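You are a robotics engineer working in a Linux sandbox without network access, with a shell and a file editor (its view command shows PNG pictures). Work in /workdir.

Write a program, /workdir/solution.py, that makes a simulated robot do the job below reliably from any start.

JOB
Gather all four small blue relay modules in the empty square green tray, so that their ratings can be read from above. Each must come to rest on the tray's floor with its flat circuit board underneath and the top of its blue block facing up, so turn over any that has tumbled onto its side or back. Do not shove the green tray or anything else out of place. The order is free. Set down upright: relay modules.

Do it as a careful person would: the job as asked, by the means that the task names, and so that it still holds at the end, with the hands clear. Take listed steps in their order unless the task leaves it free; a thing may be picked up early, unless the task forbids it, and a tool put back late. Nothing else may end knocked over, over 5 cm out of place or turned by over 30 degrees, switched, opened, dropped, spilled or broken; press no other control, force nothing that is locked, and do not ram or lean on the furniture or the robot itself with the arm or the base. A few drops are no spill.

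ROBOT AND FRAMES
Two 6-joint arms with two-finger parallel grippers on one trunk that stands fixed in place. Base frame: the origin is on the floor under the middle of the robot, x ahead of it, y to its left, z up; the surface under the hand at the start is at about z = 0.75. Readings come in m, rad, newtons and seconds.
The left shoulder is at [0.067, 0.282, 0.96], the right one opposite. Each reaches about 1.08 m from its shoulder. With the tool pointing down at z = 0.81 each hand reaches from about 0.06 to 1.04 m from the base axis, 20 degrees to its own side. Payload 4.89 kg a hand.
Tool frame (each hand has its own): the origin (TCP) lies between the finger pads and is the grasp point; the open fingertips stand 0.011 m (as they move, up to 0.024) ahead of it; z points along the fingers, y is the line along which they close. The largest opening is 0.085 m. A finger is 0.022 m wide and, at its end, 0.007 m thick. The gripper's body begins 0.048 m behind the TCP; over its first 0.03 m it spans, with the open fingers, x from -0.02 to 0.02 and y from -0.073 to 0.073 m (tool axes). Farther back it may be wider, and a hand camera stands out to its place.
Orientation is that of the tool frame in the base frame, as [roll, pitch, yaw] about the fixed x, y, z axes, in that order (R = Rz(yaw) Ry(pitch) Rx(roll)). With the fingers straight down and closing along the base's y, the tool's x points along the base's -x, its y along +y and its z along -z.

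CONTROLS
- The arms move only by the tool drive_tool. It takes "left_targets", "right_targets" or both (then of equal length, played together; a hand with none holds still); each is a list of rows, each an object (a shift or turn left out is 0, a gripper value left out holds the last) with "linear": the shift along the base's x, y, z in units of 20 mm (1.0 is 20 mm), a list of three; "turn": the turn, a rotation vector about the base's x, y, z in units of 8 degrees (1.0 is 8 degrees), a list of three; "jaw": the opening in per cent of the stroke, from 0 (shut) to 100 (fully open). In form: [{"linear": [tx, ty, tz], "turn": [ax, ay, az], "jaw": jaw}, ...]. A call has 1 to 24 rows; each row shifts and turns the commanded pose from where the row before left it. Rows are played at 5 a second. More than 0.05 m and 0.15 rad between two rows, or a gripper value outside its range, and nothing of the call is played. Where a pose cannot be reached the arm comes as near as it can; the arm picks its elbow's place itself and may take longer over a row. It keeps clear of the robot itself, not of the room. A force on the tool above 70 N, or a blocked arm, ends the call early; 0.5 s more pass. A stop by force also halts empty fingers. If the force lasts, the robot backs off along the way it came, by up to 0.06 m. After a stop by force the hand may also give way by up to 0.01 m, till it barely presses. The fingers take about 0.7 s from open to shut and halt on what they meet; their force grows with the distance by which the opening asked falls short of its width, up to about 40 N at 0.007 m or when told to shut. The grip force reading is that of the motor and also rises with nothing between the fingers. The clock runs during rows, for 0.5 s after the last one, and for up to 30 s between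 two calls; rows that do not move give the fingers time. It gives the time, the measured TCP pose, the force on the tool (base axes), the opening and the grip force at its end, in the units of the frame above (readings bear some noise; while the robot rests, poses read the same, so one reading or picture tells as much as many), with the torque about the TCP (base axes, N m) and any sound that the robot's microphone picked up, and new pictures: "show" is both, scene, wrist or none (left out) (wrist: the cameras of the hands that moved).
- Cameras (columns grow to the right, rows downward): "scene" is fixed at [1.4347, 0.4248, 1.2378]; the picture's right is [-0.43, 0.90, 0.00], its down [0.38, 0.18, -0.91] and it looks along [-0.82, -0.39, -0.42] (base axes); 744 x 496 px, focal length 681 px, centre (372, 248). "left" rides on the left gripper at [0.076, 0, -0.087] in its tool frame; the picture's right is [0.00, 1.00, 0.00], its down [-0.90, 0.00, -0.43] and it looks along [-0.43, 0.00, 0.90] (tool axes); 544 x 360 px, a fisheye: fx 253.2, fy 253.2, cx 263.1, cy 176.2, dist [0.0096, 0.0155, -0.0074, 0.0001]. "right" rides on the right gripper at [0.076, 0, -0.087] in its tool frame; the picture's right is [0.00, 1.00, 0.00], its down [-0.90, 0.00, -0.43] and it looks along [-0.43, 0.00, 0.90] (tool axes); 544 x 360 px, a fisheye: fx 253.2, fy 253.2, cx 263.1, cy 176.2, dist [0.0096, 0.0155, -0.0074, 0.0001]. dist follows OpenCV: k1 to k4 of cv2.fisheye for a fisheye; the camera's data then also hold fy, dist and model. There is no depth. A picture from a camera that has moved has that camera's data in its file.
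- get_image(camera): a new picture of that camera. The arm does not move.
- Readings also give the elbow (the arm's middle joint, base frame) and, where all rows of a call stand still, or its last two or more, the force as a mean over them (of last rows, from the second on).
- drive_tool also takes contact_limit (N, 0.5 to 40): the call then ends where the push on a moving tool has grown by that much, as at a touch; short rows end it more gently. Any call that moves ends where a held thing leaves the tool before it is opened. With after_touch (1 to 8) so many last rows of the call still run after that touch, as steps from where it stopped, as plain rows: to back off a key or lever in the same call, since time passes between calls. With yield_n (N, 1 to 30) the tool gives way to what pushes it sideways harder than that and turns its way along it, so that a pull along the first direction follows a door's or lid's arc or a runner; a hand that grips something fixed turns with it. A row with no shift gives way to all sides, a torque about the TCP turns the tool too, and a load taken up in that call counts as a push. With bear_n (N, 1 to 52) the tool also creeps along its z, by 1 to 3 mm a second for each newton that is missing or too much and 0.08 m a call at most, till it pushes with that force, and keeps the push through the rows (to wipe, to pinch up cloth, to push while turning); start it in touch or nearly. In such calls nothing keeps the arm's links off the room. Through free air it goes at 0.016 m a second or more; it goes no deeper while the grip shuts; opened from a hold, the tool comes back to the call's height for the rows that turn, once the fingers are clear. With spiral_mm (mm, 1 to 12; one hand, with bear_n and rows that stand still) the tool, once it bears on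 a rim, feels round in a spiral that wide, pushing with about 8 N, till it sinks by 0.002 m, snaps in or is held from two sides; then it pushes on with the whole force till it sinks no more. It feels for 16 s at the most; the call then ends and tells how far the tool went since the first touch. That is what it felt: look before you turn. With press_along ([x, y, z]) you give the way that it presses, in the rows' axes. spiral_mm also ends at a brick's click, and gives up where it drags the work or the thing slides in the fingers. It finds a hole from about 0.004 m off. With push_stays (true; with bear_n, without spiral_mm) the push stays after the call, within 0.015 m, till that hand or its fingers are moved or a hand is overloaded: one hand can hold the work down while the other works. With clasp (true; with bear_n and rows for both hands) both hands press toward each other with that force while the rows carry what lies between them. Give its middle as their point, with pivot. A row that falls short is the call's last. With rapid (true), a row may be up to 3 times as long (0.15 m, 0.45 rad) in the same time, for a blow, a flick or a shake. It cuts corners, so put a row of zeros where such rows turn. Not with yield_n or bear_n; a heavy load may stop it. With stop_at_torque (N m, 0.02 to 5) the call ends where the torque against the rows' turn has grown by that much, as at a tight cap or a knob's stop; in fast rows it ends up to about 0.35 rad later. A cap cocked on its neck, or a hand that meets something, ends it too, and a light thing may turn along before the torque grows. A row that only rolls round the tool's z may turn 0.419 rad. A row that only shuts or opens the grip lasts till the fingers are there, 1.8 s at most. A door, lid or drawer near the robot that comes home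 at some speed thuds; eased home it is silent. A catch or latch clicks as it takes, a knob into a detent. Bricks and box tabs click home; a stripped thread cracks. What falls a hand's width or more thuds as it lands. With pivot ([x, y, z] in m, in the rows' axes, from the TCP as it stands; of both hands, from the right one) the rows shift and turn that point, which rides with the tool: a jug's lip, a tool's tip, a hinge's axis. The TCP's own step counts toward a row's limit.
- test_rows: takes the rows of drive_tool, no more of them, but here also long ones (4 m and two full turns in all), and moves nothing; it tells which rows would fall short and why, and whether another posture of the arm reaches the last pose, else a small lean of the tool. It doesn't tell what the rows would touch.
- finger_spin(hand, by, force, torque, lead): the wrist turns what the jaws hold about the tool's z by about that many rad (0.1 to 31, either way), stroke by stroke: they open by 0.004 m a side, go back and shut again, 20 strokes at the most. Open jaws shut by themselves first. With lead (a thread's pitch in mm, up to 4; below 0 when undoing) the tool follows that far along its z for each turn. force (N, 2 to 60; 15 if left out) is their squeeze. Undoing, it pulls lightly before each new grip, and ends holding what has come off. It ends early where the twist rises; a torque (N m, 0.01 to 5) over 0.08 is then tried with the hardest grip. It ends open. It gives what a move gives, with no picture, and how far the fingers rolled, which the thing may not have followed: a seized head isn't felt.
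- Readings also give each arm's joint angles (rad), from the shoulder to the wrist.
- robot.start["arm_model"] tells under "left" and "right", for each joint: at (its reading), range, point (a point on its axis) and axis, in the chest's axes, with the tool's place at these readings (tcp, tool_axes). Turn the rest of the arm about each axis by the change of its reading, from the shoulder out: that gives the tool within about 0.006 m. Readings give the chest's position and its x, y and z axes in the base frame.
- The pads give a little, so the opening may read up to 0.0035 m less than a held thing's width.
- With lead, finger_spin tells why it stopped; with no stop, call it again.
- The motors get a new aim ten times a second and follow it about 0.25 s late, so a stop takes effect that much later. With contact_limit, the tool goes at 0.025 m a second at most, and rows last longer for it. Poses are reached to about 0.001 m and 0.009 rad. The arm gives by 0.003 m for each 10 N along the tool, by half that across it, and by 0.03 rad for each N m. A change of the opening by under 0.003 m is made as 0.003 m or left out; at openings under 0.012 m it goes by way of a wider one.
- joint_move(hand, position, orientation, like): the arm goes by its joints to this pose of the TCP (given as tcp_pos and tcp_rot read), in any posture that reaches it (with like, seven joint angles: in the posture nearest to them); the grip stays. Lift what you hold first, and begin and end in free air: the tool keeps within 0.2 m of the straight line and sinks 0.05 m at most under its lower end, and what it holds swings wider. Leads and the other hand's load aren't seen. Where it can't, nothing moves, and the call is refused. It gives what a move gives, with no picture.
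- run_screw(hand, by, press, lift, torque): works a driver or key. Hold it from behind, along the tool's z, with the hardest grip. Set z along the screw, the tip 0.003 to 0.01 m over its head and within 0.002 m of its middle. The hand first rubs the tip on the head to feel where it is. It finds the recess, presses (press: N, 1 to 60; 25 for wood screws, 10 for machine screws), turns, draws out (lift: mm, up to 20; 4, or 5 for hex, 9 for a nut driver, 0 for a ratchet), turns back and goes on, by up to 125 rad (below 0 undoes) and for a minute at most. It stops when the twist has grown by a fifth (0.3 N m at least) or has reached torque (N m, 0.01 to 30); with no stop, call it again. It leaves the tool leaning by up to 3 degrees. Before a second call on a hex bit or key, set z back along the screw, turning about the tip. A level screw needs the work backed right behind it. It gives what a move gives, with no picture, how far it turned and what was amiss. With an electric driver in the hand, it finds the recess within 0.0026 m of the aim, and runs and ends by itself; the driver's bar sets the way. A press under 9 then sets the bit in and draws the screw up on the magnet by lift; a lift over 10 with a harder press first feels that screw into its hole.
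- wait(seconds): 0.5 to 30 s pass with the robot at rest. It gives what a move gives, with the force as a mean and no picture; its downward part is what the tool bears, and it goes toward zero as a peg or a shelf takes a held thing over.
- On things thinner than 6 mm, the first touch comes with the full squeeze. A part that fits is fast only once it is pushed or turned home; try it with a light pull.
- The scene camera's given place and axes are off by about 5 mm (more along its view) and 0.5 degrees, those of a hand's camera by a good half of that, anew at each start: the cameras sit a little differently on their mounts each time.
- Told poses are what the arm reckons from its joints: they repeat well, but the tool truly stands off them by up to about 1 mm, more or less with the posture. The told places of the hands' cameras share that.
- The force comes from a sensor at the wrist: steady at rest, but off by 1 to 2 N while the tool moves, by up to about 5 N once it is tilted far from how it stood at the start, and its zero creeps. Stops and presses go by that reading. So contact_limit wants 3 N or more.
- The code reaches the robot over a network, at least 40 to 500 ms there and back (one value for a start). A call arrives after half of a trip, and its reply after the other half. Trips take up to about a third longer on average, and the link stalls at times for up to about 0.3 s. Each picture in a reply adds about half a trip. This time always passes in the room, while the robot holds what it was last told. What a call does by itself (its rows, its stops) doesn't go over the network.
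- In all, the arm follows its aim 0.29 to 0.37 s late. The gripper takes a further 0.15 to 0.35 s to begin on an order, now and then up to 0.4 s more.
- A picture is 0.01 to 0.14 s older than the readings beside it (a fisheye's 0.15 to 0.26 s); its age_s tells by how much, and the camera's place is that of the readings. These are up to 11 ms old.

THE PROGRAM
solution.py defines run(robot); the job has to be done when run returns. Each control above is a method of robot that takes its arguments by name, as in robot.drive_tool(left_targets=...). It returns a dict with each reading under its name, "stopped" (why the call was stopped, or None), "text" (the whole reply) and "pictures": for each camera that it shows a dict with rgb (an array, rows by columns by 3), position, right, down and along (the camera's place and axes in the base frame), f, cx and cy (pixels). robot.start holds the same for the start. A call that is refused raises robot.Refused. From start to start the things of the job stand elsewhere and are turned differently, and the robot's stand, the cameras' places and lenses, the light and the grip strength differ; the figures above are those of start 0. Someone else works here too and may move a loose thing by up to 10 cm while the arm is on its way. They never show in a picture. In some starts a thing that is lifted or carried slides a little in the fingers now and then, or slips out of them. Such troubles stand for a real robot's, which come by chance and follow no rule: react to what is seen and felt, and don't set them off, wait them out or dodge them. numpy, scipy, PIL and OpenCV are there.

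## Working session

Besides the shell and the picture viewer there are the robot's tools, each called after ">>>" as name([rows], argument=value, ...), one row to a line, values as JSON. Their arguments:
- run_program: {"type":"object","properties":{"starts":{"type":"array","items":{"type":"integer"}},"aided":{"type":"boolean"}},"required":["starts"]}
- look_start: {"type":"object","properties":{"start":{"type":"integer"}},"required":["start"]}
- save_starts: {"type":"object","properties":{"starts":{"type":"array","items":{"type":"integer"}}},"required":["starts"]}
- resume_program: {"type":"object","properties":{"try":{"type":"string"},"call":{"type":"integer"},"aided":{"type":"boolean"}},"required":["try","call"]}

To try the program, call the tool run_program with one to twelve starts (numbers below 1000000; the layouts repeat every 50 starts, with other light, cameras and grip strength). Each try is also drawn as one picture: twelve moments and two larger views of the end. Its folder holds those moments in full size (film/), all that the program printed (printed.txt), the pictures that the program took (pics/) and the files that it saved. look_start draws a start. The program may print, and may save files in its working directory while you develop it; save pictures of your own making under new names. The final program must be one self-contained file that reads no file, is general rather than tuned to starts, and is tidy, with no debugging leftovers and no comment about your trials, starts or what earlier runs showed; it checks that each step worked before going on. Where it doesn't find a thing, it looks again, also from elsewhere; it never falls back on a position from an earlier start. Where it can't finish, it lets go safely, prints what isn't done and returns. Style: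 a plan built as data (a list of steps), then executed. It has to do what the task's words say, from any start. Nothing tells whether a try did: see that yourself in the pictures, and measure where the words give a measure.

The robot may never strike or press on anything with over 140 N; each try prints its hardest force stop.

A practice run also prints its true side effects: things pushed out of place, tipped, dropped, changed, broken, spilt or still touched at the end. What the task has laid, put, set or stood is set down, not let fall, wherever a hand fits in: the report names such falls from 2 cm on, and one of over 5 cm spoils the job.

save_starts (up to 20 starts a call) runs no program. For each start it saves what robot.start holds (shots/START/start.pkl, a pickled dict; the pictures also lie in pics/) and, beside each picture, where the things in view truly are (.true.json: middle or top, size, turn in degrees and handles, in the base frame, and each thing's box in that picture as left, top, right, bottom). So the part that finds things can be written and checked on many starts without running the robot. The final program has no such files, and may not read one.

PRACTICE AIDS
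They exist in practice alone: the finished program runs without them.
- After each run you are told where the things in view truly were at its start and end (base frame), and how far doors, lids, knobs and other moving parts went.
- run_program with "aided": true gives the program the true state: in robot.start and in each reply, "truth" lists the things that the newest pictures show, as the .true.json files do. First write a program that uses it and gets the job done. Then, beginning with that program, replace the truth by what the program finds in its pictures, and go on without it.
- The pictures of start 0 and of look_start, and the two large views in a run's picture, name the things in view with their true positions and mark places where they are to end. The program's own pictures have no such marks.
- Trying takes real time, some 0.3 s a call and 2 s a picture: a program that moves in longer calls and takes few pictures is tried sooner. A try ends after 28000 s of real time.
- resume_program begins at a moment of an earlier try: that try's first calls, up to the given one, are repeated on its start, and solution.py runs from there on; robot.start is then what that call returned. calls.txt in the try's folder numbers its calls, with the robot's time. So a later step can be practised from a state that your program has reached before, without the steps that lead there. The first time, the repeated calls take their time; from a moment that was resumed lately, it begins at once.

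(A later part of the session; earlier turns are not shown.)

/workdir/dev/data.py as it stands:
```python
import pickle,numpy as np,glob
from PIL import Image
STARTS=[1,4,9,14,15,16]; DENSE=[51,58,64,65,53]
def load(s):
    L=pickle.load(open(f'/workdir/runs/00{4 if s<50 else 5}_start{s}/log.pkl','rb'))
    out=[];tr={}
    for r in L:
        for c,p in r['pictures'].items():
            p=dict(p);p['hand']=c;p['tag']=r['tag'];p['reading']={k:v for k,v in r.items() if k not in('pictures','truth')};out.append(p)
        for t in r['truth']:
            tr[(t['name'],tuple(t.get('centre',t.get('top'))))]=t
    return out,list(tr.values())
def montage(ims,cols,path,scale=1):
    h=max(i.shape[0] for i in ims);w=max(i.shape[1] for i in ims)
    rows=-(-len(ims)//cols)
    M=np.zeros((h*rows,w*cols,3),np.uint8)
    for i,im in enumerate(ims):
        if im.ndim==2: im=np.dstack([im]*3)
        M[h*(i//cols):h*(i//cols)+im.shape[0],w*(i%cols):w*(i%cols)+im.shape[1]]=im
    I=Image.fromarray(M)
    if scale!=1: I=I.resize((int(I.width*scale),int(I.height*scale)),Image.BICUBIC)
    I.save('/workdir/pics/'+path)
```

```bash
cd /workdir/runs/020_start201; grep -n -v 'module_at\|track' notes.txt | tail -90 | cut -c1-260
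```

```text
156: 415   798    feel 35.0 -> 7.2
157: 415   798 set_down right tcp [0.6971 0.0752 0.7827] w 15.6 F [-0.2, -0.2, 0.2] 
158: 416   800 release right tcp [0.6964 0.0749 0.7827] w 21.2 F [-0.4, -0.1, 0.4] 
163: 431   820 inspect right tcp [0.6223 0.13   0.8901] w 85.0 F [0.1, -0.4, 0.0] 
164: 431   820 MOVE (0.5577 -0.1414 0.7581 yawY -89.7 tilt 94) cost 13.02 right grip 9.77 ax 1 w 30.3 op 37.3 tip [-1.3 -2.7  5.4] lean 37/57 camz -0.60 gaps 2.3/4.9 str 0.391/0.281 -> (0.5400 -0.1550 0.7587 yawY 60.0 tilt 0)
165: 436   837    feel 60.2 -> -0.2
167: 439   840 centre_over_module right tcp [ 0.5535 -0.1581  0.8051] w 37.6 F [-1.2, 1.2, -0.2] 
168: 440   844    feel 28.0 -> 1.0
169: 440   844 lower right tcp [ 0.5536 -0.1582  0.7784] w 37.6 F [-1.3, 1.6, 0.6] stop
170: 441   846 close right tcp [ 0.5537 -0.1583  0.7787] w 30.8 F [-1.2, 1.2, 1.4] 
171: 442   848 draw_out right tcp [ 0.5376 -0.1582  0.7926] w 30.8 F [-0.9, 1.1, -0.5] 
172: 448   864    feel 52.8 -> 0.1
173: 448   864 carry right tcp [ 0.5321 -0.1739  0.8051] w 30.8 F [-2.3, 0.9, -1.7] 
174: 448   864 centre_over_goal right tcp [ 0.5321 -0.1739  0.8051] w 30.8 F [-2.3, 0.9, -1.7] 
175: 450   871    feel 35.0 -> 6.6
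176: 450   871 set_down right tcp [ 0.5322 -0.174   0.7766] w 30.8 F [-2.4, 0.6, -0.8] 
177: 451   872 release right tcp [ 0.5322 -0.174   0.7765] w 36.4 F [-2.3, 0.8, -1.4] 
179: 467   894 inspect right tcp [ 0.6086 -0.1994  0.8898] w 84.8 F [-0.3, -0.5, 0.4] 
180: 467   894 MOVE (0.5422 -0.1561 0.7587 yawY 61.3 tilt 0) cost -6.32 right grip 0.02 ax 0 w 15.0 op 30.0 tip [ 0.   3.  -2.5] lean 0/0 camz 0.00 gaps 6.2/6.2 str 0.436/0.738 -> (-0.0180 0.0222 0.0107 yawY 180.0 tilt 0)
182: 475   910 centre_over_module right tcp [ 0.54   -0.1532  0.8084] w 29.6 F [-0.3, -0.1, 0.5] 
183: 476   913    feel 28.0 -> 0.2
184: 476   913 lower right tcp [ 0.5396 -0.1535  0.781 ] w 29.6 F [-0.5, -0.5, 0.4] 
185: 477   915 close right tcp [ 0.5396 -0.1535  0.781 ] w 15.2 F [-0.3, -0.6, 0.7] 
186: 478   917 draw_out right tcp [ 0.5393 -0.1537  0.795 ] w 15.2 F [-0.5, -0.3, -0.5] 
187: 483   927    feel 10.1 -> -0.1
188: 483   927 carry right tcp [0.7011 0.1315 0.8101] w 15.2 F [0.2, -0.3, 0.3] 
189: 486   933 DROP 3
198: 500   951 inspect right tcp [0.778  0.081  0.8897] w 85.0 F [-0.3, -0.7, 0.4] 
199: 500   951 MOVE (0.6940 0.1001 0.7651 yawY 23.4 tilt 102) cost -1.35 left grip 0.28 ax 2 w 16.0 op 31.0 tip [ -0.7 -12.1   0.3] lean 29/6 camz 0.43 gaps 9.5/5.6 str 0.488/0.714 -> (0.7200 -0.0350 0.7581 yawY 180.0 tilt 94)
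200: 508   988    feel 14.2 -> 0.1
202: 511   992 centre_over_module left tcp [0.6898 0.0976 0.8183] w 31.2 F [-1.2, -0.5, 0.0] 
203: 512   995    feel 28.0 -> 0.2
204: 512   995 lower left tcp [0.6899 0.0976 0.7907] w 31.2 F [-1.3, -0.8, -0.6] 
205: 513   997 close left tcp [0.6899 0.0976 0.7908] w 18.0 F [-1.3, -0.7, -0.1] 
206: 514   999 draw_out left tcp [0.7048 0.1055 0.805 ] w 18.0 F [-1.4, -0.4, -1.5] 
207: 521  1019    feel 111.2 -> -0.3
208: 521  1019 carry left tcp [ 0.7217 -0.0244  0.8087] w 18.0 F [-1.5, 0.7, -0.6] 
209: 522  1020 centre_over_goal left tcp [ 0.7217 -0.0244  0.8087] w 18.0 F [-1.5, 0.7, -0.6] 
210: 524  1026    feel 35.0 -> 7.5
211: 524  1026 set_down left tcp [ 0.7217 -0.0246  0.7818] w 18.0 F [-1.0, 0.4, 0.0] 
212: 525  1028 release left tcp [ 0.7217 -0.0246  0.7817] w 23.6 F [-1.1, 0.5, -0.3] 
214: 542  1050 inspect left tcp [ 0.7446 -0.1131  0.9321] w 85.0 F [-1.3, 0.5, -0.5] 
215: 542  1050 MOVE (0.6668 0.1027 0.7607 yawY 156.0 tilt 0) cost -6.79 left grip 0.00 ax 1 w 0.0 op 0.0 tip [0.  3.  8.3] lean 0/0 camz 0.00 gaps 17.0/17.0 str 0.577/0.582 -> (-0.0246 -0.0101 0.0107 yawY -159.1 tilt 0)
217: 550  1071 centre_over_module left tcp [0.6634 0.1005 0.8217] w 30.4 F [-0.4, 0.0, -1.1] 
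218: 552  1078    feel 36.0 -> 8.2
219: 552  1078 touch left tcp [0.6632 0.1007 0.7935] w 0.0 F [-1.3, 0.0, 0.9] stop
220: 554  1086 drag left tcp [0.6751 0.1132 0.7934] w 0.0 F [-1.0, -0.9, 2.1] 
225: 571  1108 inspect left tcp [0.7399 0.0312 0.9321] w 84.8 F [-0.6, 0.9, -1.4] 
226: 571  1108 MOVE (0.6757 0.1133 0.7607 yawY 162.0 tilt 0) cost -10.73 left grip 1.06 ax 0 w 15.0 op 22.0 tip [ 0.   5.7 -3. ] lean 5/5 camz -0.09 gaps 4.7/4.7 str 0.583/0.583 -> (-0.0180 0.0222 0.0107 yawY 180.0 tilt 0)
227: 576  1131    feel 16.6 -> 0.1
229: 579  1134 centre_over_module left tcp [0.6755 0.1029 0.8098] w 21.6 F [-0.3, 0.6, -1.2] 
230: 580  1137    feel 28.0 -> 0.2
231: 580  1137 lower left tcp [0.6757 0.103  0.7824] w 21.6 F [-0.2, 1.0, 0.3] 
232: 581  1139 close left tcp [0.6756 0.103  0.7823] w 15.2 F [-0.2, 1.0, 0.2] 
233: 582  1141 draw_out left tcp [0.6758 0.1032 0.7963] w 15.2 F [-0.5, 0.9, -1.4] 
234: 587  1149    feel 10.1 -> 0.0
235: 587  1149 carry left tcp [0.6975 0.1296 0.8099] w 15.2 F [-0.9, 0.3, -1.0] 
237: 590  1152 centre_over_goal left tcp [0.7007 0.1279 0.8101] w 15.2 F [-1.3, 1.3, -0.6] 
238: 592  1158    feel 35.0 -> 7.4
239: 592  1158 set_down left tcp [0.7008 0.1279 0.7823] w 15.2 F [-0.7, 0.3, -0.4] 
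240: 593  1160 release left tcp [0.7008 0.1279 0.7824] w 21.2 F [-0.7, 0.5, -0.5] 
245: 608  1180 inspect left tcp [0.6624 0.1788 0.8933] w 85.0 F [-0.2, 0.0, -1.0] 
246: 608  1180 MOVE (0.7203 -0.0352 0.7581 yawY -179.9 tilt 94) cost 61.86 right grip 9.03 ax 1 w 39.0 op 54.0 tip [ 1.3  0.  -3.4] lean 32/62 camz -0.53 gaps 3.7/-4.4 str 0.793/0.505 -> (0.5550 -0.1400 0.7587 yawY 120.0 tilt 0)
247: 615  1210    feel 114.0 -> 44.1
249: 631  1234 inspect right tcp [0.657  0.002  0.9279] w 85.0 F [0.3, -0.2, 0.2] 
250: 631  1234 MOVE (0.7207 -0.0368 0.7581 yawY -179.9 tilt 94) cost 51.52 right grip 5.54 ax 1 w 39.0 op 54.0 tip [-0.2  0.  -0.8] lean 32/62 camz -0.53 gaps 2.1/-1.8 str 0.795/0.505 -> (0.5550 -0.1400 0.7587 yawY 120.0 tilt 0)
251: 636  1249    feel 113.4 -> 46.4
253: 652  1269 inspect right tcp [6.596e-01 9.000e-04 9.284e-01] w 85.0 F [0.0, -0.1, 0.2] 
254: 652  1269 MOVE (0.7206 -0.0367 0.7581 yawY -179.7 tilt 94) cost 52.38 right grip 5.54 ax 1 w 39.0 op 54.0 tip [-0.2  0.  -0.8] lean 32/62 camz -0.53 gaps 2.1/-1.8 str 0.795/0.505 -> (0.5550 -0.1400 0.7587 yawY 120.0 tilt 0)
255: 657  1285    feel 113.3 -> 46.2
257: 673  1306 inspect right tcp [0.6591 0.001  0.9275] w 85.0 F [0.2, -0.5, 0.3] 
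258: 673  1306 MOVE (0.7205 -0.0368 0.7581 yawY -179.8 tilt 94) cost 53.11 right grip 5.54 ax 1 w 39.0 op 54.0 tip [-0.2  0.  -0.8] lean 32/62 camz -0.53 gaps 2.1/-1.8 str 0.794/0.505 -> (0.5550 -0.1400 0.7587 yawY 120.0 tilt 0)
259: 678  1321    feel 113.6 -> 45.7
261: 694  1342 inspect right tcp [0.6591 0.0011 0.9277] w 85.0 F [0.3, -0.4, 0.5] 
262: 694  1342 MOVE (0.7206 -0.0367 0.7581 yawY -179.8 tilt 94) cost 55.12 right grip 5.54 ax 1 w 39.0 op 54.0 tip [-0.2  0.  -0.8] lean 32/62 camz -0.53 gaps 2.1/-1.8 str 0.795/0.505 -> (0.5550 -0.1400 0.7587 yawY 120.0 tilt 0)
263: 699  1358    feel 113.3 -> 46.2
265: 715  1378 inspect right tcp [0.6595 0.001  0.9283] w 85.0 F [0.2, -0.4, 0.3] 
266: 715  1378 MOVE (0.7206 -0.0368 0.7581 yawY -179.6 tilt 94) cost 58.39 right grip 5.54 ax 1 w 39.0 op 54.0 tip [-0.2  0.  -0.8] lean 32/62 camz -0.53 gaps 2.1/-1.8 str 0.795/0.505 -> (0.5550 -0.1400 0.7587 yawY 120.0 tilt 0)
267: 720  1394    feel 113.8 -> 45.3
269: 737  1416 inspect right tcp [0.6599 0.0014 0.9275] w 85.0 F [0.2, -0.4, 0.7] 
270: 737  1416 MOVE (0.7205 -0.0369 0.7581 yawY -179.7 tilt 94) cost 59.12 right grip 5.54 ax 1 w 39.0 op 54.0 tip [-0.2  0.  -0.8] lean 32/62 camz -0.53 gaps 2.1/-1.8 str 0.795/0.505 -> (0.5550 -0.1400 0.7587 yawY 120.0 tilt 0)
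271: 742  1432    feel 113.6 -> 46.2
273: 758  1454 inspect right tcp [6.595e-01 9.000e-04 9.280e-01] w 85.0 F [0.6, -0.4, 0.4] 
274: 758  1454 MOVE (0.7207 -0.0367 0.7581 yawY -179.9 tilt 94) cost 63.52 right grip 5.54 ax 1 w 39.0 op 54.0 tip [-0.2  0.  -0.8] lean 32/62 camz -0.53 gaps 2.1/-1.8 str 0.795/0.505 -> (0.5550 -0.1400 0.7587 yawY 120.0 tilt 0)
275: 763  1469    feel 113.6 -> 45.4
277: 779  1490 inspect right tcp [0.6598 0.0015 0.9279] w 85.0 F [0.2, -0.3, 0.3] 
278: 779  1490 MOVE (0.7206 -0.0370 0.7581 yawY -179.9 tilt 94) cost 65.52 right grip 5.54 ax 1 w 39.0 op 54.0 tip [-0.2  0.  -0.8] lean 32/62 camz -0.53 gaps 2.1/-1.8 str 0.794/0.505 -> (0.5550 -0.1400 0.7587 yawY 120.0 tilt 0)
279: 784  1505    feel 113.7 -> 45.5
280: 785  1507 time limit
281:cpu 234
```

View /workdir/runs/020_start201/film.png

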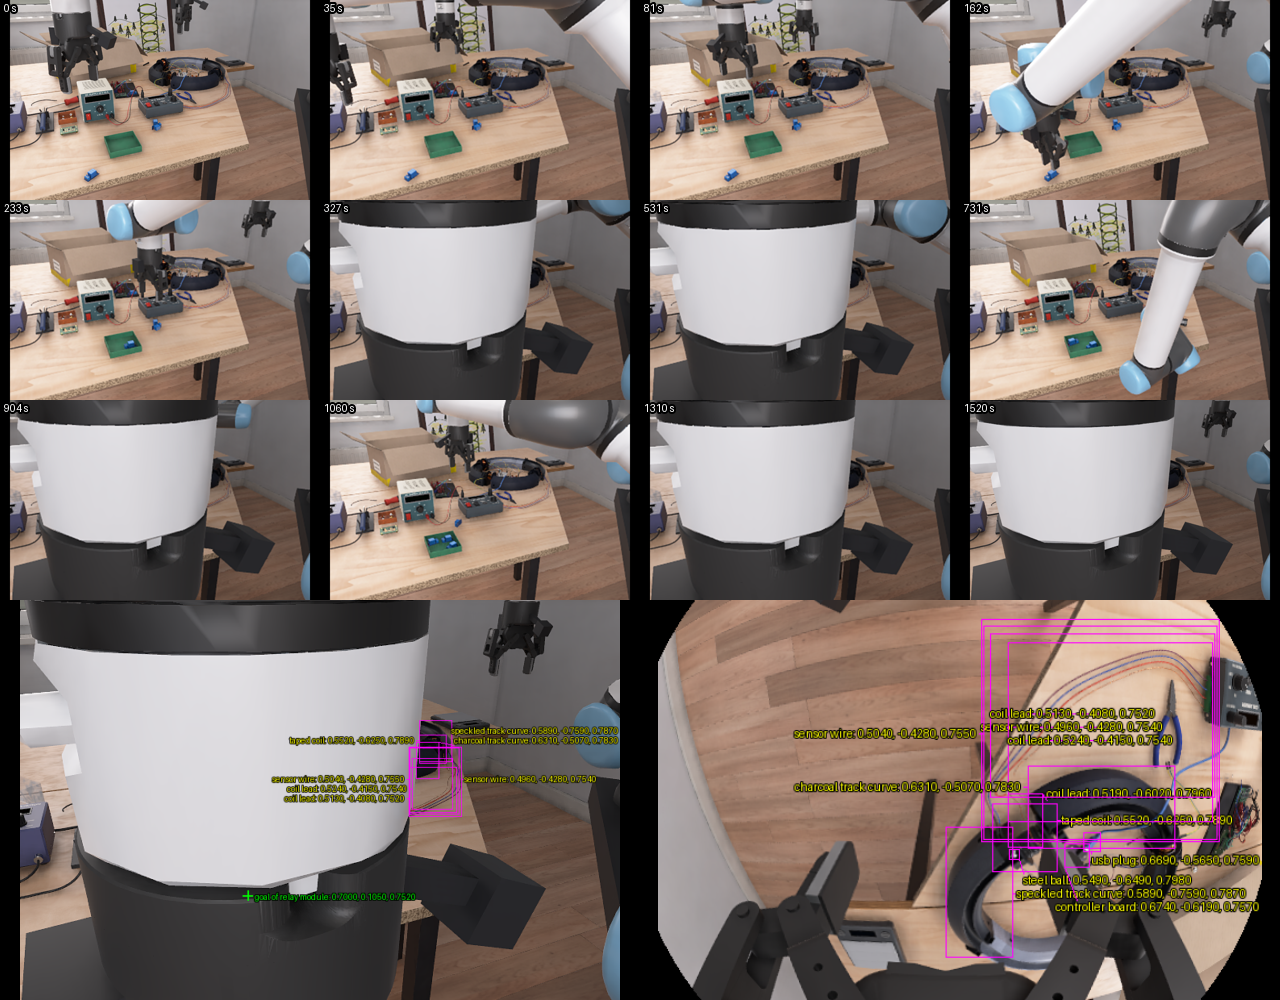

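```bash
cd /workdir/runs; grep 'MOVE' 01[4-9]*/notes.txt 020*/notes.txt | grep -v 'tilt [0-9])  *cost\|tilt [12][0-9]) cost' | sed 's/notes.txt//; s/tip \[[^]]*\]//; s/camz.*str [0-9./]*//' | cut -c1-220 | head -90
```

```text
014_start111/: 207   322 MOVE (0.7254 0.0866 0.7608 yawY -58.3 tilt 180) cost -24.26 left grip 3.22 ax 1 w 39.0 op 46.0  lean 33/53  -> (0.7500 0.2200 0.7581 yawY 90.0 tilt 94)
014_start111/: 291   484 MOVE (0.6416 -0.0241 0.7601 yawY 39.8 tilt 94) cost -2.61 left grip 5.13 ax 1 w 30.3 op 45.3  lean 57/37  -> (0.0200 -0.0142 0.0107 yawY 180.0 tilt 0)
014_start111/: 307   521 MOVE (0.6419 -0.0254 0.7581 yawY 40.6 tilt 94) cost -2.33 left grip 5.26 ax 1 w 30.3 op 45.3  lean 57/37  -> (0.8250 0.2650 0.7587 yawY 150.0 tilt 0)
014_start111/: 336   572 MOVE (0.7884 0.2856 0.7581 yawY 142.4 tilt 94) cost -1.20 left grip 5.13 ax 1 w 30.3 op 45.3  lean 57/37  -> (0.8250 0.2650 0.7587 yawY -30.0 tilt 0)
014_start111/: 399   691 MOVE (0.7505 0.2172 0.7581 yawY 90.3 tilt 94) cost -1.65 left grip 5.64 ax 1 w 30.3 op 45.3  lean 52/42  -> (0.8100 0.2500 0.7587 yawY 120.0 tilt 0)
014_start111/: 460   800 MOVE (0.7169 0.0669 0.7581 yawY 133.8 tilt 94) cost 11.14 left grip 1.52 ax 2 w 16.0 op 31.0  lean 30/30  -> (0.8100 0.2500 0.7581 yawY -90.0 tilt 94)
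014_start111/: 486   854 MOVE (0.7167 0.0676 0.7596 yawY 134.2 tilt 94) cost -10.59 right grip 0.00 ax 2 w 0.0 op 0.0  lean 0/0  -> (0.0373 0.0001 0.0096 yawY 179.0 tilt 94)
014_start111/: 533   953 MOVE (0.7272 0.0780 0.7581 yawY 133.8 tilt 94) cost 12.49 left grip 1.74 ax 2 w 16.0 op 31.0  lean 22/22  -> (0.8100 0.2500 0.7581 yawY -90.0 tilt 94)
014_start111/: 557  1000 MOVE (0.7269 0.0788 0.7600 yawY 134.4 tilt 94) cost -10.75 left grip 0.00 ax 2 w 0.0 op 0.0  lean 0/0  -> (0.0373 0.0002 0.0100 yawY 179.1 tilt 94)
014_start111/: 594  1070 MOVE (0.7384 0.0891 0.7581 yawY 134.1 tilt 94) cost 10.97 left grip 1.52 ax 2 w 16.0 op 31.0  lean 30/30  -> (0.8100 0.2500 0.7581 yawY -90.0 tilt 94)
014_start111/: 618  1121 MOVE (0.7380 0.0890 0.7581 yawY 134.6 tilt 94) cost 12.46 left grip 1.74 ax 2 w 16.0 op 31.0  lean 22/22  -> (0.8100 0.2500 0.7581 yawY -150.0 tilt 94)
014_start111/: 641  1169 MOVE (0.7383 0.0890 0.7581 yawY 134.1 tilt 94) cost 10.76 left grip 0.86 ax 2 w 16.0 op 31.0  lean 40/40  -> (0.8100 0.2500 0.7581 yawY -150.0 tilt 94)
014_start111/: 664  1213 MOVE (0.7383 0.0891 0.7581 yawY 134.1 tilt 94) cost -4.79 left grip 0.80 ax 1 w 0.0 op 0.0  lean 0/0  -> (0.0341 -0.0082 0.0081 yawY 178.6 tilt 94)
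014_start111/: 688  1266 MOVE (0.7430 0.0953 0.7597 yawY 134.6 tilt 94) cost -14.95 left grip 0.59 ax 2 w 16.0 op 31.0  lean 11/11  -> (0.8100 0.2500 0.7581 yawY -90.0 tilt 94)
014_start111/: 721  1342 MOVE (0.8124 0.2490 0.7581 yawY -91.2 tilt 94) cost 29.88 left grip 9.19 ax 1 w 30.3 op 37.3  lean 57/37  -> (0.6900 0.2350 0.7587 yawY 180.0 tilt 0)
014_start111/: 744  1377 MOVE (0.8124 0.2489 0.7581 yawY -91.3 tilt 94) cost 38.26 left grip 7.01 ax 1 w 30.3 op 37.3  lean 62/32  -> (0.6900 0.2350 0.7587 yawY 180.0 tilt 0)
014_start111/: 770  1416 MOVE (0.8125 0.2486 0.7581 yawY -91.7 tilt 94) cost 45.12 left grip 7.01 ax 1 w 30.3 op 37.3  lean 62/32  -> (0.6900 0.2350 0.7587 yawY 180.0 tilt 0)
014_start111/: 793  1451 MOVE (0.8126 0.2485 0.7581 yawY -92.0 tilt 94) cost 48.67 left grip 9.16 ax 1 w 30.3 op 45.3  lean 42/52  -> (0.6900 0.2350 0.7587 yawY 150.0 tilt 0)
014_start2/: 214   318 MOVE (0.6415 0.1722 0.7601 yawY -25.5 tilt 94) cost -18.37 left grip 0.08 ax 2 w 16.0 op 31.0  lean 4/4  -> (0.7500 0.2650 0.7581 yawY -90.0 tilt 94)
014_start2/: 245   377 MOVE (0.5705 0.0458 0.7581 yawY 41.2 tilt 94) cost -3.57 left grip 5.26 ax 1 w 30.3 op 45.3  lean 57/37  -> (0.4500 0.1150 0.7587 yawY 150.0 tilt 0)
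014_start2/: 257   394 MOVE (0.5709 0.0455 0.7581 yawY 41.2 tilt 94) cost -3.57 left grip 5.26 ax 1 w 30.3 op 45.3  lean 57/37  -> (0.4500 0.1150 0.7587 yawY 150.0 tilt 0)
014_start2/: 326   508 MOVE (0.7509 0.2649 0.7581 yawY -90.0 tilt 94) cost -2.66 left grip 5.64 ax 1 w 30.3 op 45.3  lean 52/42  -> (0.7500 0.2650 0.7587 yawY -90.0 tilt 0)
014_start66/: 180   241 MOVE (0.6362 0.1910 0.7581 yawY 25.6 tilt 94) cost -19.70 left grip 6.23 ax 1 w 30.3 op 45.3  lean 52/42  -> (0.6900 0.2950 0.7587 yawY 90.0 tilt 0)
014_start66/: 245   353 MOVE (0.6310 0.2054 0.7604 yawY -41.8 tilt 180) cost -16.74 left grip 1.45 ax 0 w 17.0 op 24.0  lean 0/0  -> (0.6900 0.2950 0.7583 yawY -90.0 tilt 180)
014_start66/: 277   412 MOVE (0.6883 0.2956 0.7583 yawY -89.9 tilt 180) cost -7.09 left grip 2.55 ax 1 w 39.0 op 54.0  lean 48/38  -> (0.6900 0.2950 0.7581 yawY 180.0 tilt 94)
014_start66/: 306   461 MOVE (0.6301 0.2720 0.7581 yawY 39.7 tilt 94) cost -3.99 left grip 5.13 ax 1 w 30.3 op 45.3  lean 57/37  -> (0.6600 0.3100 0.7587 yawY -0.0 tilt 0)
014_start66/: 318   476 MOVE (0.6300 0.2723 0.7581 yawY 39.9 tilt 94) cost -3.99 left grip 5.13 ax 1 w 30.3 op 45.3  lean 57/37  -> (0.6600 0.3100 0.7587 yawY -0.0 tilt 0)
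014_start66/: 389   589 MOVE (0.5708 0.0455 0.7581 yawY 41.0 tilt 94) cost -3.23 left grip 5.26 ax 1 w 30.3 op 45.3  lean 57/37  -> (0.6900 0.2950 0.7587 yawY 180.0 tilt 0)
014_start66/: 401   607 MOVE (0.5711 0.0467 0.7581 yawY 40.8 tilt 94) cost -3.23 left grip 5.26 ax 1 w 30.3 op 45.3  lean 57/37  -> (0.6900 0.2950 0.7587 yawY 180.0 tilt 0)
014_start66/: 616   972 MOVE (0.6390 0.1318 0.7581 yawY 135.8 tilt 94) cost -14.30 left grip 0.60 ax 1 w 39.0 op 54.0  lean 0/0  -> (0.6900 0.2950 0.7581 yawY 180.0 tilt 94)
014_start66/: 780  1210 MOVE (0.6895 0.2976 0.7581 yawY 179.3 tilt 94) cost -17.02 left grip 0.80 ax 1 w 39.0 op 54.0  lean 0/0  -> (0.6900 0.2050 0.7581 yawY 180.0 tilt 94)
014_start66/: 903  1410 MOVE (0.6893 0.2081 0.7581 yawY 148.1 tilt 94) cost -16.90 left grip 0.80 ax 1 w 39.0 op 54.0  lean 0/0  -> (0.7500 0.1600 0.7581 yawY 180.0 tilt 94)
014_start7/: 186   281 MOVE (0.5804 0.1775 0.7583 yawY -87.6 tilt 180) cost -6.83 left grip 2.43 ax 1 w 39.0 op 54.0  lean 53/33  -> (0.6900 0.2200 0.7581 yawY 180.0 tilt 94)
014_start7/: 201   316 MOVE (0.5805 0.1776 0.7583 yawY -87.5 tilt 180) cost -6.83 left grip 2.43 ax 1 w 39.0 op 54.0  lean 53/33  -> (0.6900 0.2200 0.7581 yawY 180.0 tilt 94)
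014_start7/: 293   480 MOVE (0.5726 -0.0246 0.7581 yawY 40.8 tilt 94) cost -3.81 left grip 5.26 ax 1 w 30.3 op 45.3  lean 57/37  -> (0.5100 0.0400 0.7587 yawY 150.0 tilt 0)
014_start7/: 311   512 MOVE (0.5713 -0.0243 0.7581 yawY 40.6 tilt 94) cost -3.81 left grip 5.26 ax 1 w 30.3 op 45.3  lean 57/37  -> (0.5100 0.0400 0.7587 yawY 150.0 tilt 0)
014_start7/: 382   627 MOVE (0.5974 0.1265 0.7675 yawY -135.3 tilt 115) cost -14.05 left grip 2.04 ax 2 w 16.0 op 31.0  lean 57/37  -> (0.5100 0.0550 0.7581 yawY -120.0 tilt 94)
014_start7/: 424   708 MOVE (0.5143 0.0513 0.7581 yawY -113.4 tilt 94) cost -3.99 left grip 5.13 ax 1 w 30.3 op 45.3  lean 57/37  -> (0.5100 0.0550 0.7587 yawY -30.0 tilt 0)
014_start7/: 527   880 MOVE (0.6927 0.2177 0.7581 yawY 179.6 tilt 94) cost -3.05 left grip 5.64 ax 1 w 30.3 op 45.3  lean 52/42  -> (0.6900 0.2200 0.7587 yawY 150.0 tilt 0)
016_start111/: 286   468 MOVE (0.7196 0.1164 0.7601 yawY -47.0 tilt 94) cost -1.32 left grip 0.00 ax 2 w 0.0 op 0.0  lean 0/0  -> (0.0169 -0.0018 0.0101 yawY -1.9 tilt 94)
016_start111/: 324   548 MOVE (0.7116 0.0926 0.7601 yawY -47.7 tilt 94) cost 7.74 left grip 9.37 ax 2 w 9.9 op 24.9  lean 30/30  -> (0.7500 0.2200 0.7581 yawY -90.0 tilt 94)
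016_start111/: 360   612 MOVE (0.6418 -0.0248 0.7581 yawY 39.8 tilt 94) cost -2.52 left grip 5.26 ax 1 w 30.3 op 45.3  lean 57/37  -> (0.0260 -0.0122 0.0107 yawY 180.0 tilt 0)
016_start111/: 372   630 MOVE (0.6421 -0.0262 0.7581 yawY 40.7 tilt 94) cost -2.52 left grip 5.26 ax 1 w 30.3 op 45.3  lean 57/37  -> (0.0260 -0.0122 0.0107 yawY 180.0 tilt 0)
016_start111/: 409   698 MOVE (0.7516 0.2183 0.7581 yawY -88.6 tilt 94) cost -1.82 left grip 5.64 ax 1 w 30.3 op 45.3  lean 52/42  -> (0.7500 0.2200 0.7587 yawY -0.0 tilt 0)
016_start111/: 536   932 MOVE (0.7184 0.0799 0.7638 yawY -32.8 tilt 166) cost -0.30 left grip 1.26 ax 0 w 17.0 op 24.0  lean 12/2  -> (0.7500 0.2200 0.7583 yawY -90.0 tilt 180)
016_start111/: 569  1000 MOVE (0.7534 0.2185 0.7583 yawY -89.8 tilt 180) cost -6.22 left grip 2.32 ax 1 w 39.0 op 54.0  lean 33/53  -> (0.7500 0.2200 0.7581 yawY 30.0 tilt 94)
016_start111/: 605  1063 MOVE (0.7499 0.2199 0.7581 yawY 29.5 tilt 94) cost -1.86 left grip 5.11 ax 1 w 39.0 op 54.0  lean 42/52  -> (0.7500 0.2200 0.7587 yawY 30.0 tilt 0)
016_start12/: 216   335 MOVE (0.6662 0.0938 0.7622 yawY 10.0 tilt 171) cost -8.60 left grip 3.84 ax 1 w 39.0 op 54.0  lean 54/33  -> (0.6750 0.2650 0.7581 yawY -0.0 tilt 94)
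016_start12/: 300   493 MOVE (0.6798 0.2642 0.7581 yawY -177.4 tilt 94) cost -3.05 left grip 5.64 ax 1 w 30.3 op 45.3  lean 52/42  -> (0.6750 0.2650 0.7587 yawY 180.0 tilt 0)
016_start12/: 369   608 MOVE (0.6848 0.1408 0.7601 yawY 115.1 tilt 94) cost -3.18 left grip 6.01 ax 1 w 39.0 op 46.0  lean 42/52  -> (0.6750 0.2650 0.7587 yawY 120.0 tilt 0)
016_start12/: 396   660 MOVE (0.6830 0.1424 0.7601 yawY 115.6 tilt 94) cost -1.76 left grip 6.01 ax 1 w 39.0 op 46.0  lean 42/52  -> (0.6750 0.2650 0.7587 yawY 120.0 tilt 0)
016_start12/: 469   795 MOVE (0.6063 0.0097 0.7581 yawY 40.7 tilt 94) cost -2.67 left grip 5.26 ax 1 w 30.3 op 45.3  lean 57/37  -> (0.4800 -0.1550 0.7587 yawY 120.0 tilt 0)
016_start12/: 481   815 MOVE (0.6062 0.0114 0.7581 yawY 40.5 tilt 94) cost -2.67 left grip 5.26 ax 1 w 30.3 op 45.3  lean 57/37  -> (0.4800 -0.1550 0.7587 yawY 120.0 tilt 0)
016_start5/: 177   254 MOVE (0.6633 0.1722 0.7601 yawY -132.9 tilt 94) cost -1.82 left grip 0.18 ax 2 w 0.0 op 0.0  lean 0/0  -> (0.0251 -0.0119 0.0101 yawY -88.0 tilt 94)
016_start5/: 201   300 MOVE (0.6722 0.1849 0.7601 yawY -133.0 tilt 94) cost -4.04 left grip 0.04 ax 2 w 16.0 op 31.0  lean 4/4  -> (0.7350 0.3250 0.7581 yawY -90.0 tilt 94)
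016_start5/: 232   355 MOVE (0.6069 0.0815 0.7581 yawY 40.0 tilt 94) cost -3.38 left grip 5.26 ax 1 w 30.3 op 45.3  lean 57/37  -> (0.5700 0.0250 0.7587 yawY 150.0 tilt 0)
016_start5/: 244   374 MOVE (0.6063 0.0814 0.7581 yawY 40.4 tilt 94) cost -3.38 left grip 5.26 ax 1 w 30.3 op 45.3  lean 57/37  -> (0.5700 0.0250 0.7587 yawY 150.0 tilt 0)
016_start5/: 347   552 MOVE (0.7366 0.3252 0.7581 yawY -89.9 tilt 94) cost -2.13 left grip 5.64 ax 1 w 30.3 op 45.3  lean 52/42  -> (0.7050 0.3700 0.7587 yawY -60.0 tilt 0)
016_start5/: 413   665 MOVE (0.6797 0.1974 0.7601 yawY -48.0 tilt 94) cost -4.60 left grip 5.11 ax 1 w 39.0 op 54.0  lean 42/52  -> (0.7050 0.3700 0.7587 yawY -60.0 tilt 0)
016_start5/: 440   722 MOVE (0.6805 0.2000 0.7601 yawY -45.8 tilt 94) cost -3.22 left grip 0.64 ax 1 w 39.0 op 54.0  lean 5/5  -> (0.7050 0.3700 0.7581 yawY -0.0 tilt 94)
016_start5/: 476   794 MOVE (0.7059 0.3706 0.7581 yawY -0.2 tilt 94) cost -3.04 left grip 5.64 ax 1 w 30.3 op 45.3  lean 52/42  -> (0.7050 0.3700 0.7587 yawY -60.0 tilt 0)
016_start5/: 595   997 MOVE (0.6716 0.1741 0.7622 yawY -98.9 tilt 170) cost 1.66 left grip 0.18 ax 1 w 0.0 op 0.0  lean 0/0  -> (0.0154 -0.0144 0.0122 yawY -54.0 tilt 170)
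016_start66/: 230   319 MOVE (0.5706 0.0453 0.7581 yawY 41.0 tilt 94) cost -3.26 left grip 5.26 ax 1 w 30.3 op 45.3  lean 57/37  -> (0.6900 0.2950 0.7587 yawY 180.0 tilt 0)
016_start66/: 245   345 MOVE (0.5702 0.0462 0.7581 yawY 40.8 tilt 94) cost -3.27 left grip 5.26 ax 1 w 30.3 op 45.3  lean 57/37  -> (0.6900 0.2950 0.7587 yawY 180.0 tilt 0)
016_start66/: 342   488 MOVE (0.7010 0.2606 0.7583 yawY -11.7 tilt 180) cost -6.68 left grip 2.85 ax 1 w 39.0 op 54.0  lean 43/43  -> (0.6900 0.2950 0.7581 yawY -0.0 tilt 94)
016_start66/: 354   509 MOVE (0.7010 0.2608 0.7583 yawY -11.7 tilt 180) cost -6.68 left grip 2.85 ax 1 w 39.0 op 54.0  lean 43/43  -> (0.6900 0.2950 0.7581 yawY -0.0 tilt 94)
016_start66/: 387   562 MOVE (0.6910 0.2953 0.7581 yawY 0.3 tilt 94) cost -3.42 left grip 5.64 ax 1 w 30.3 op 45.3  lean 52/42  -> (0.6900 0.2950 0.7587 yawY -0.0 tilt 0)
016_start66/: 452   663 MOVE (0.6472 0.1622 0.7603 yawY 139.7 tilt 180) cost -12.57 left grip 2.32 ax 1 w 39.0 op 54.0  lean 33/53  -> (0.6900 0.2950 0.7581 yawY -90.0 tilt 94)
016_start66/: 481   713 MOVE (0.7639 0.3892 0.7581 yawY -50.4 tilt 94) cost -3.29 left grip 5.64 ax 1 w 30.3 op 45.3  lean 52/42  -> (0.7050 0.2950 0.7587 yawY -0.0 tilt 0)
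016_start66/: 493   728 MOVE (0.7642 0.3894 0.7581 yawY -50.2 tilt 94) cost -3.28 left grip 5.64 ax 1 w 30.3 op 45.3  lean 52/42  -> (0.7050 0.2950 0.7587 yawY -0.0 tilt 0)
016_start66/: 523   770 MOVE (0.7982 0.3263 0.7581 yawY -66.0 tilt 94) cost -3.74 left grip 5.26 ax 1 w 30.3 op 45.3  lean 57/37  -> (0.6900 0.2950 0.7587 yawY 180.0 tilt 0)
016_start66/: 535   784 MOVE (0.7983 0.3262 0.7581 yawY -65.8 tilt 94) cost -3.74 left grip 5.26 ax 1 w 30.3 op 45.3  lean 57/37  -> (0.6900 0.2950 0.7587 yawY 180.0 tilt 0)
016_start66/: 636   945 MOVE (0.6067 0.1990 0.7682 yawY -126.2 tilt 41) cost -5.50 left grip 0.00 ax 1 w 0.0 op 0.0  lean 0/0  -> (-0.0057 -0.0017 0.0182 yawY -81.3 tilt 41)
016_start66/: 695  1064 MOVE (0.6118 0.2007 0.7610 yawY -131.1 tilt 83) cost -0.34 left grip 0.18 ax 2 w 0.0 op 0.0  lean 0/0  -> (-0.0285 0.0196 0.0110 yawY -86.3 tilt 83)
016_start66/: 722  1107 MOVE (0.6300 0.2066 0.7601 yawY -133.9 tilt 94) cost -2.26 left grip 0.18 ax 2 w 16.0 op 31.0  lean 11/11  -> (0.7800 0.2650 0.7581 yawY -90.0 tilt 94)
016_start66/: 790  1214 MOVE (0.7792 0.2657 0.7581 yawY -89.1 tilt 94) cost -3.77 left grip 5.26 ax 1 w 30.3 op 45.3  lean 57/37  -> (0.7800 0.2650 0.7587 yawY 120.0 tilt 0)
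019_start203/: 237   345 MOVE (0.6073 0.0097 0.7581 yawY 40.3 tilt 94) cost -2.89 left grip 5.26 ax 1 w 30.3 op 45.3  lean 57/37  -> (0.6900 -0.0050 0.7587 yawY 150.0 tilt 0)
019_start203/: 254   374 MOVE (0.6071 0.0091 0.7581 yawY 40.4 tilt 94) cost -2.84 left grip 5.26 ax 1 w 30.3 op 45.3  lean 57/37  -> (0.6900 -0.0050 0.7587 yawY 150.0 tilt 0)
019_start204/: 336   590 MOVE (0.6055 0.0108 0.7581 yawY 40.4 tilt 94) cost -3.20 left grip 5.26 ax 1 w 30.3 op 45.3  lean 57/37  -> (0.7200 0.2650 0.7587 yawY 180.0 tilt 0)
019_start204/: 353   624 MOVE (0.6050 0.0105 0.7581 yawY 40.0 tilt 94) cost -3.20 left grip 5.26 ax 1 w 30.3 op 45.3  lean 57/37  -> (0.7200 0.2650 0.7587 yawY 180.0 tilt 0)
019_start206/: 238   397 MOVE (0.6070 0.0095 0.7581 yawY 40.7 tilt 94) cost -2.81 left grip 5.26 ax 1 w 30.3 op 45.3  lean 57/37  -> (0.6900 0.2650 0.7587 yawY 180.0 tilt 0)
019_start206/: 254   428 MOVE (0.6050 0.0122 0.7581 yawY 40.3 tilt 94) cost -2.82 left grip 5.26 ax 1 w 30.3 op 45.3  lean 57/37  -> (0.6900 0.2650 0.7587 yawY 180.0 tilt 0)
019_start208/: 241   388 MOVE (0.5355 0.0094 0.7581 yawY 40.9 tilt 94) cost -2.80 left grip 5.26 ax 1 w 30.3 op 45.3  lean 57/37  -> (0.6150 -0.0050 0.7587 yawY 150.0 tilt 0)
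019_start208/: 259   424 MOVE (0.5352 0.0108 0.7581 yawY 40.7 tilt 94) cost -2.80 left grip 5.26 ax 1 w 30.3 op 45.3  lean 57/37  -> (0.6150 -0.0050 0.7587 yawY 150.0 tilt 0)
019_start210/: 183   274 MOVE (0.6411 0.0455 0.7581 yawY 40.5 tilt 94) cost -2.73 left grip 5.26 ax 1 w 30.3 op 45.3  lean 57/37  -> (0.5100 -0.1100 0.7587 yawY 150.0 tilt 0)
019_start210/: 195   293 MOVE (0.6429 0.0467 0.7581 yawY 40.9 tilt 94) cost -2.73 left grip 5.26 ax 1 w 30.3 op 45.3  lean 57/37  -> (0.5100 -0.1100 0.7587 yawY 150.0 tilt 0)
019_start213/: 276   490 MOVE (0.5712 0.0441 0.7581 yawY 41.3 tilt 94) cost -3.52 left grip 5.26 ax 1 w 30.3 op 45.3  lean 57/37  -> (0.4950 0.1600 0.7587 yawY 150.0 tilt 0)
019_start213/: 293   527 MOVE (0.5700 0.0455 0.7581 yawY 41.0 tilt 94) cost -3.52 left grip 5.26 ax 1 w 30.3 op 45.3  lean 57/37  -> (0.4950 0.1600 0.7587 yawY 150.0 tilt 0)
020_start201/: 178   298 MOVE (0.7172 0.0733 0.7603 yawY 137.4 tilt 180) cost -8.78 right grip 0.18 ax 0 w 0.0 op 0.0  lean 0/0  -> (0.0203 0.0003 0.0103 yawY -177.3 tilt 180)
020_start201/: 205   361 MOVE (0.7143 0.0896 0.7603 yawY 132.3 tilt 180) cost -11.04 left grip 2.32 ax 1 w 39.0 op 54.0  lean 33/53  -> (0.5550 -0.1400 0.7581 yawY -90.0 tilt 94)
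```

```bash
cd /workdir/dev; cat t39.py; cat env.py; cat desc.py; cat sub.py
```

```text
from env import *
for run,c in [('008_start66',326),('014_start66',616),('014_start111',460),('014_start111',486),('014_start111',688)]:
  B=world(run,c); print(run,c)
  for m in B.modules:
    if B.in_tray(m.p) and not B.seated(m):
        print('  ',[_p(B.tray.inverse()@m) for m in B.modules])
        H=B.heights(without=m); G=B.goals(H,m.p)
        t=time.time(); mv=best_move(H,m,G,[]); print(_mv(mv,B.tray)[40:],'%.0fs'%(time.time()-t))
        t=time.time(); mv=best_slide(H,m,G,[]); print(_mv(mv,B.tray)[40:],'%.0fs'%(time.time()-t))
        if mv: print('     ',(B.tray.inverse()@m@mv.grip.tool).p, _mv(best_move(H,mv.goal,G,[]),B.tray)[40:])
  print('NEXT',_mv(B.next_move(),B.tray))
import glob,sys,time
for _f in sorted(glob.glob('/workdir/src/[a-y]_*.py')): exec(compile(open(_f).read(),_f,'exec'))
from data import *
np.set_printoptions(precision=4,suppress=True,linewidth=170)
def mkview(p,hand,rd):
    tool=Pose(np.array(rd[hand+'_tcp_pos']),Rotation.from_euler('xyz',rd[hand+'_tcp_rot']).as_matrix())
    return View(p,hand,tool,rd[hand+'_gripper_width'])
def views(s):
    P,tr=load(s); V=[]
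    for p in P:
        v=mkview(p,p['hand'],p['reading']); v.tag=p['tag']; V.append(v)
    return V,tr
def oldviews(run):
    V=[]
    for r in pickle.load(open(f'/workdir/runs/{run}/log.pkl','rb')):
        if r['cam']!='scene':
            v=mkview(r['pictures'][r['cam']],r['cam'],r['last']); v.tag=r['tag']; v.truth=r['truth']; V.append(v)
    return V
def tpose(t):
    R=turn(Z,np.radians(t['yaw']))
    if t['tilt']>45: R=turn(Z,np.radians(t['yaw']+180))@turn(Y,np.radians(-t['tilt']))
    return Pose(np.array(t['centre']),R)
def wire(im,proj,boxes,k,off=(0,0),col=(255,255,0),cam=None):
    for b in boxes:
        uv=(proj(b)-off+0.5)*k-0.5
        for f in FACES:
            if cam is not None and (b[f].mean(0)-b.mean(0))@(cam-b[f].mean(0))<0: continue
            cv2.polylines(im,[(uv[f]*16).round().astype(np.int32)],True,col,1,cv2.LINE_AA,4)
def crop(v,c,r=40,k=4,pose=None,boxes=None):
    u=v.project(np.array(c)).round().astype(int)-r
    im=np.pad(v.rgb*np.where(v.visible,1,0.6)[...,None],((300,300),(300,300),(0,0)))[u[1]+300:u[1]+300+2*r,u[0]+300:u[0]+300+2*r].astype(np.uint8)
    im=cv2.resize(im,None,fx=k,fy=k,interpolation=cv2.INTER_CUBIC)
    if pose is not None: wire(im,v.project,pose(MODULE if boxes is None else boxes),k,u,cam=v.camera.p)
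    return im
def cviews(s):
    V,tr=views(s)
    for h in HANDS:
        off=mount_offset([v for v in V if v.hand==h and v.tag=='survey'])
        for v in V:
            if v.hand==h: v.mount(off)
    return V,tr
def hmap(P,lo=(0.2,-0.6),hi=(1.25,0.6),cell=0.002):
    H=np.full((int((hi[0]-lo[0])/cell),int((hi[1]-lo[1])/cell)),-1.)
    ij=((P[:,:2]-lo)/cell).astype(int); ok=(ij>=0).all(1)&(ij<H.shape).all(1)
    np.maximum.at(H,tuple(ij[ok].T),P[ok,2]-TABLE)
    return hcol(H)
def hcol(H):
    im=cv2.applyColorMap((np.sqrt(np.clip(H/0.18,0,1))*255).astype(np.uint8),cv2.COLORMAP_TURBO)[...,::-1].copy()
    im[H<0.004]=(190,190,190); im[H<-0.5]=255
    return im
def rlog(run): return pickle.load(open(glob.glob(f'/workdir/runs/{run}')[-1]+'/log.pkl','rb'))
def rviews(run,nsurvey=42):
    V=[];tr={}
    for i,(n,k,r) in enumerate(rlog(run)):
        if 'left_tcp_pos' in r: last=r
        for t in r.get('truth') or []: tr[(t['name'],tuple(t.get('centre',t.get('top'))))]=t
        if n=='get_image':
            v=mkview(r['pictures'][k['camera']],k['camera'],last); v.call=i; v.truth=r.get('truth'); V.append(v)
    for h in HANDS:
        off=mount_offset([v for v in V[:nsurvey] if v.hand==h])
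        for v in V:
            if v.hand==h: v.mount(off)
    return V,list(tr.values())
exec(open('/workdir/dev/desc.py').read())
__all__=[n for n in dir() if not n.startswith('__')]
def looks(V):
    out=[];i=42
    while i+3<len(V):
        W=V[i:i+4]
        if all(v.hand==W[0].hand for v in W) and all(b.call-a.call==3 for a,b in zip(W,W[1:])): out.append(W); i+=4
        else: i+=1
    return out
def tmods(W):
    return list({tuple(t['centre']):t for v in W for t in v.truth if t['name']=='relay module'}.values())
__all__=[n for n in dir() if not n.startswith('__')]
def world(run,call):
    o,b,ms,t=pickle.load(open(f'/workdir/runs/{run}/world{call}.pkl','rb'))
    B=Bench(); B.obstacles=o.astype(float); B.bare=np.unpackbits(b).reshape(MAP_SIZE[::-1])>0; B.modules=[Pose(*m) for m in ms]; B.tray=Pose(*t); return B
def wcalls(run): return sorted(int(f.split('world')[-1][:-4]) for f in glob.glob(f'/workdir/runs/{run}/world*.pkl'))
__all__=[n for n in dir() if not n.startswith('__')]
def case(name):
    o,T,tray=pickle.load(open(f'/workdir/dev/set/{name}.pkl','rb')); W=[]
    for d in o:
        l=d['lens']; p,R=d['told']
        v=View(dict(rgb=d['rgb'],f=l[0],fy=l[1],cx=l[2],cy=l[3],dist=l[4:],position=p,right=R[:,0],down=R[:,1],along=R[:,2]),d['hand'],Pose(*d['tool']),d['opening']); v.mount(d['off']); W.append(v)
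    return W,T,tray and Pose(np.r_[tray['centre'][:2],TABLE],turn(Z,np.radians(tray['yaw'])))
def cases(survey=False): return [f.split('/')[-1][:-4] for f in sorted(glob.glob('/workdir/dev/set/*.pkl')) if f.endswith('_000.pkl')==survey]
def spot(W): return np.mean([v.tool.p for v in W],0)+0.02*W[0].tool.R[:,0]
__all__=[n for n in dir() if not n.startswith('__')]
def _p(pose): return '(%.4f %.4f %.4f yawY %.1f tilt %.0f)'%(*pose.p,np.degrees(np.arctan2(-pose.R[0,1],pose.R[1,1])),tilt(pose.R))
def _mv(m,tray):
    if not m or not m.grip: return 'no move'
    g=m.grip; a=m.module@g.tool; b=m.goal@g.tool; tip=g.tool(fingertip(g.width)*Z)*1000
    gap=lambda t,mod:(t.p[2]-pad_reach(g.width,t.R[2])-underside(mod))*1000
    return '%s cost %.2f %s grip %.2f ax %d w %.1f op %.1f tip %s lean %.0f/%.0f camz %.2f gaps %.1f/%.1f str %.3f/%.3f -> %s'%(_p(m.module),m.cost,m.hand,g.cost,abs(g.tool.R[:,1]).argmax(),g.width*1000,g.opening*1000,tip.round(1),180-tilt(a.R),180-tilt(b.R),a.R[2,0],gap(a,m.module),gap(b,m.goal),posture_at(m.hand,a).stretch,posture_at(m.hand,b).stretch,_p(tray.inverse()@m.goal) if norm(m.goal.p-tray.p)<0.06 else _p(m.goal))
def sub(f,a,b):
    f='/workdir/src/'+f
    import glob
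    f=glob.glob(f+'*')[0]
    s=open(f).read(); assert s.count(a)==1,(f,a,s.count(a)); open(f,'w').write(s.replace(a,b))
```

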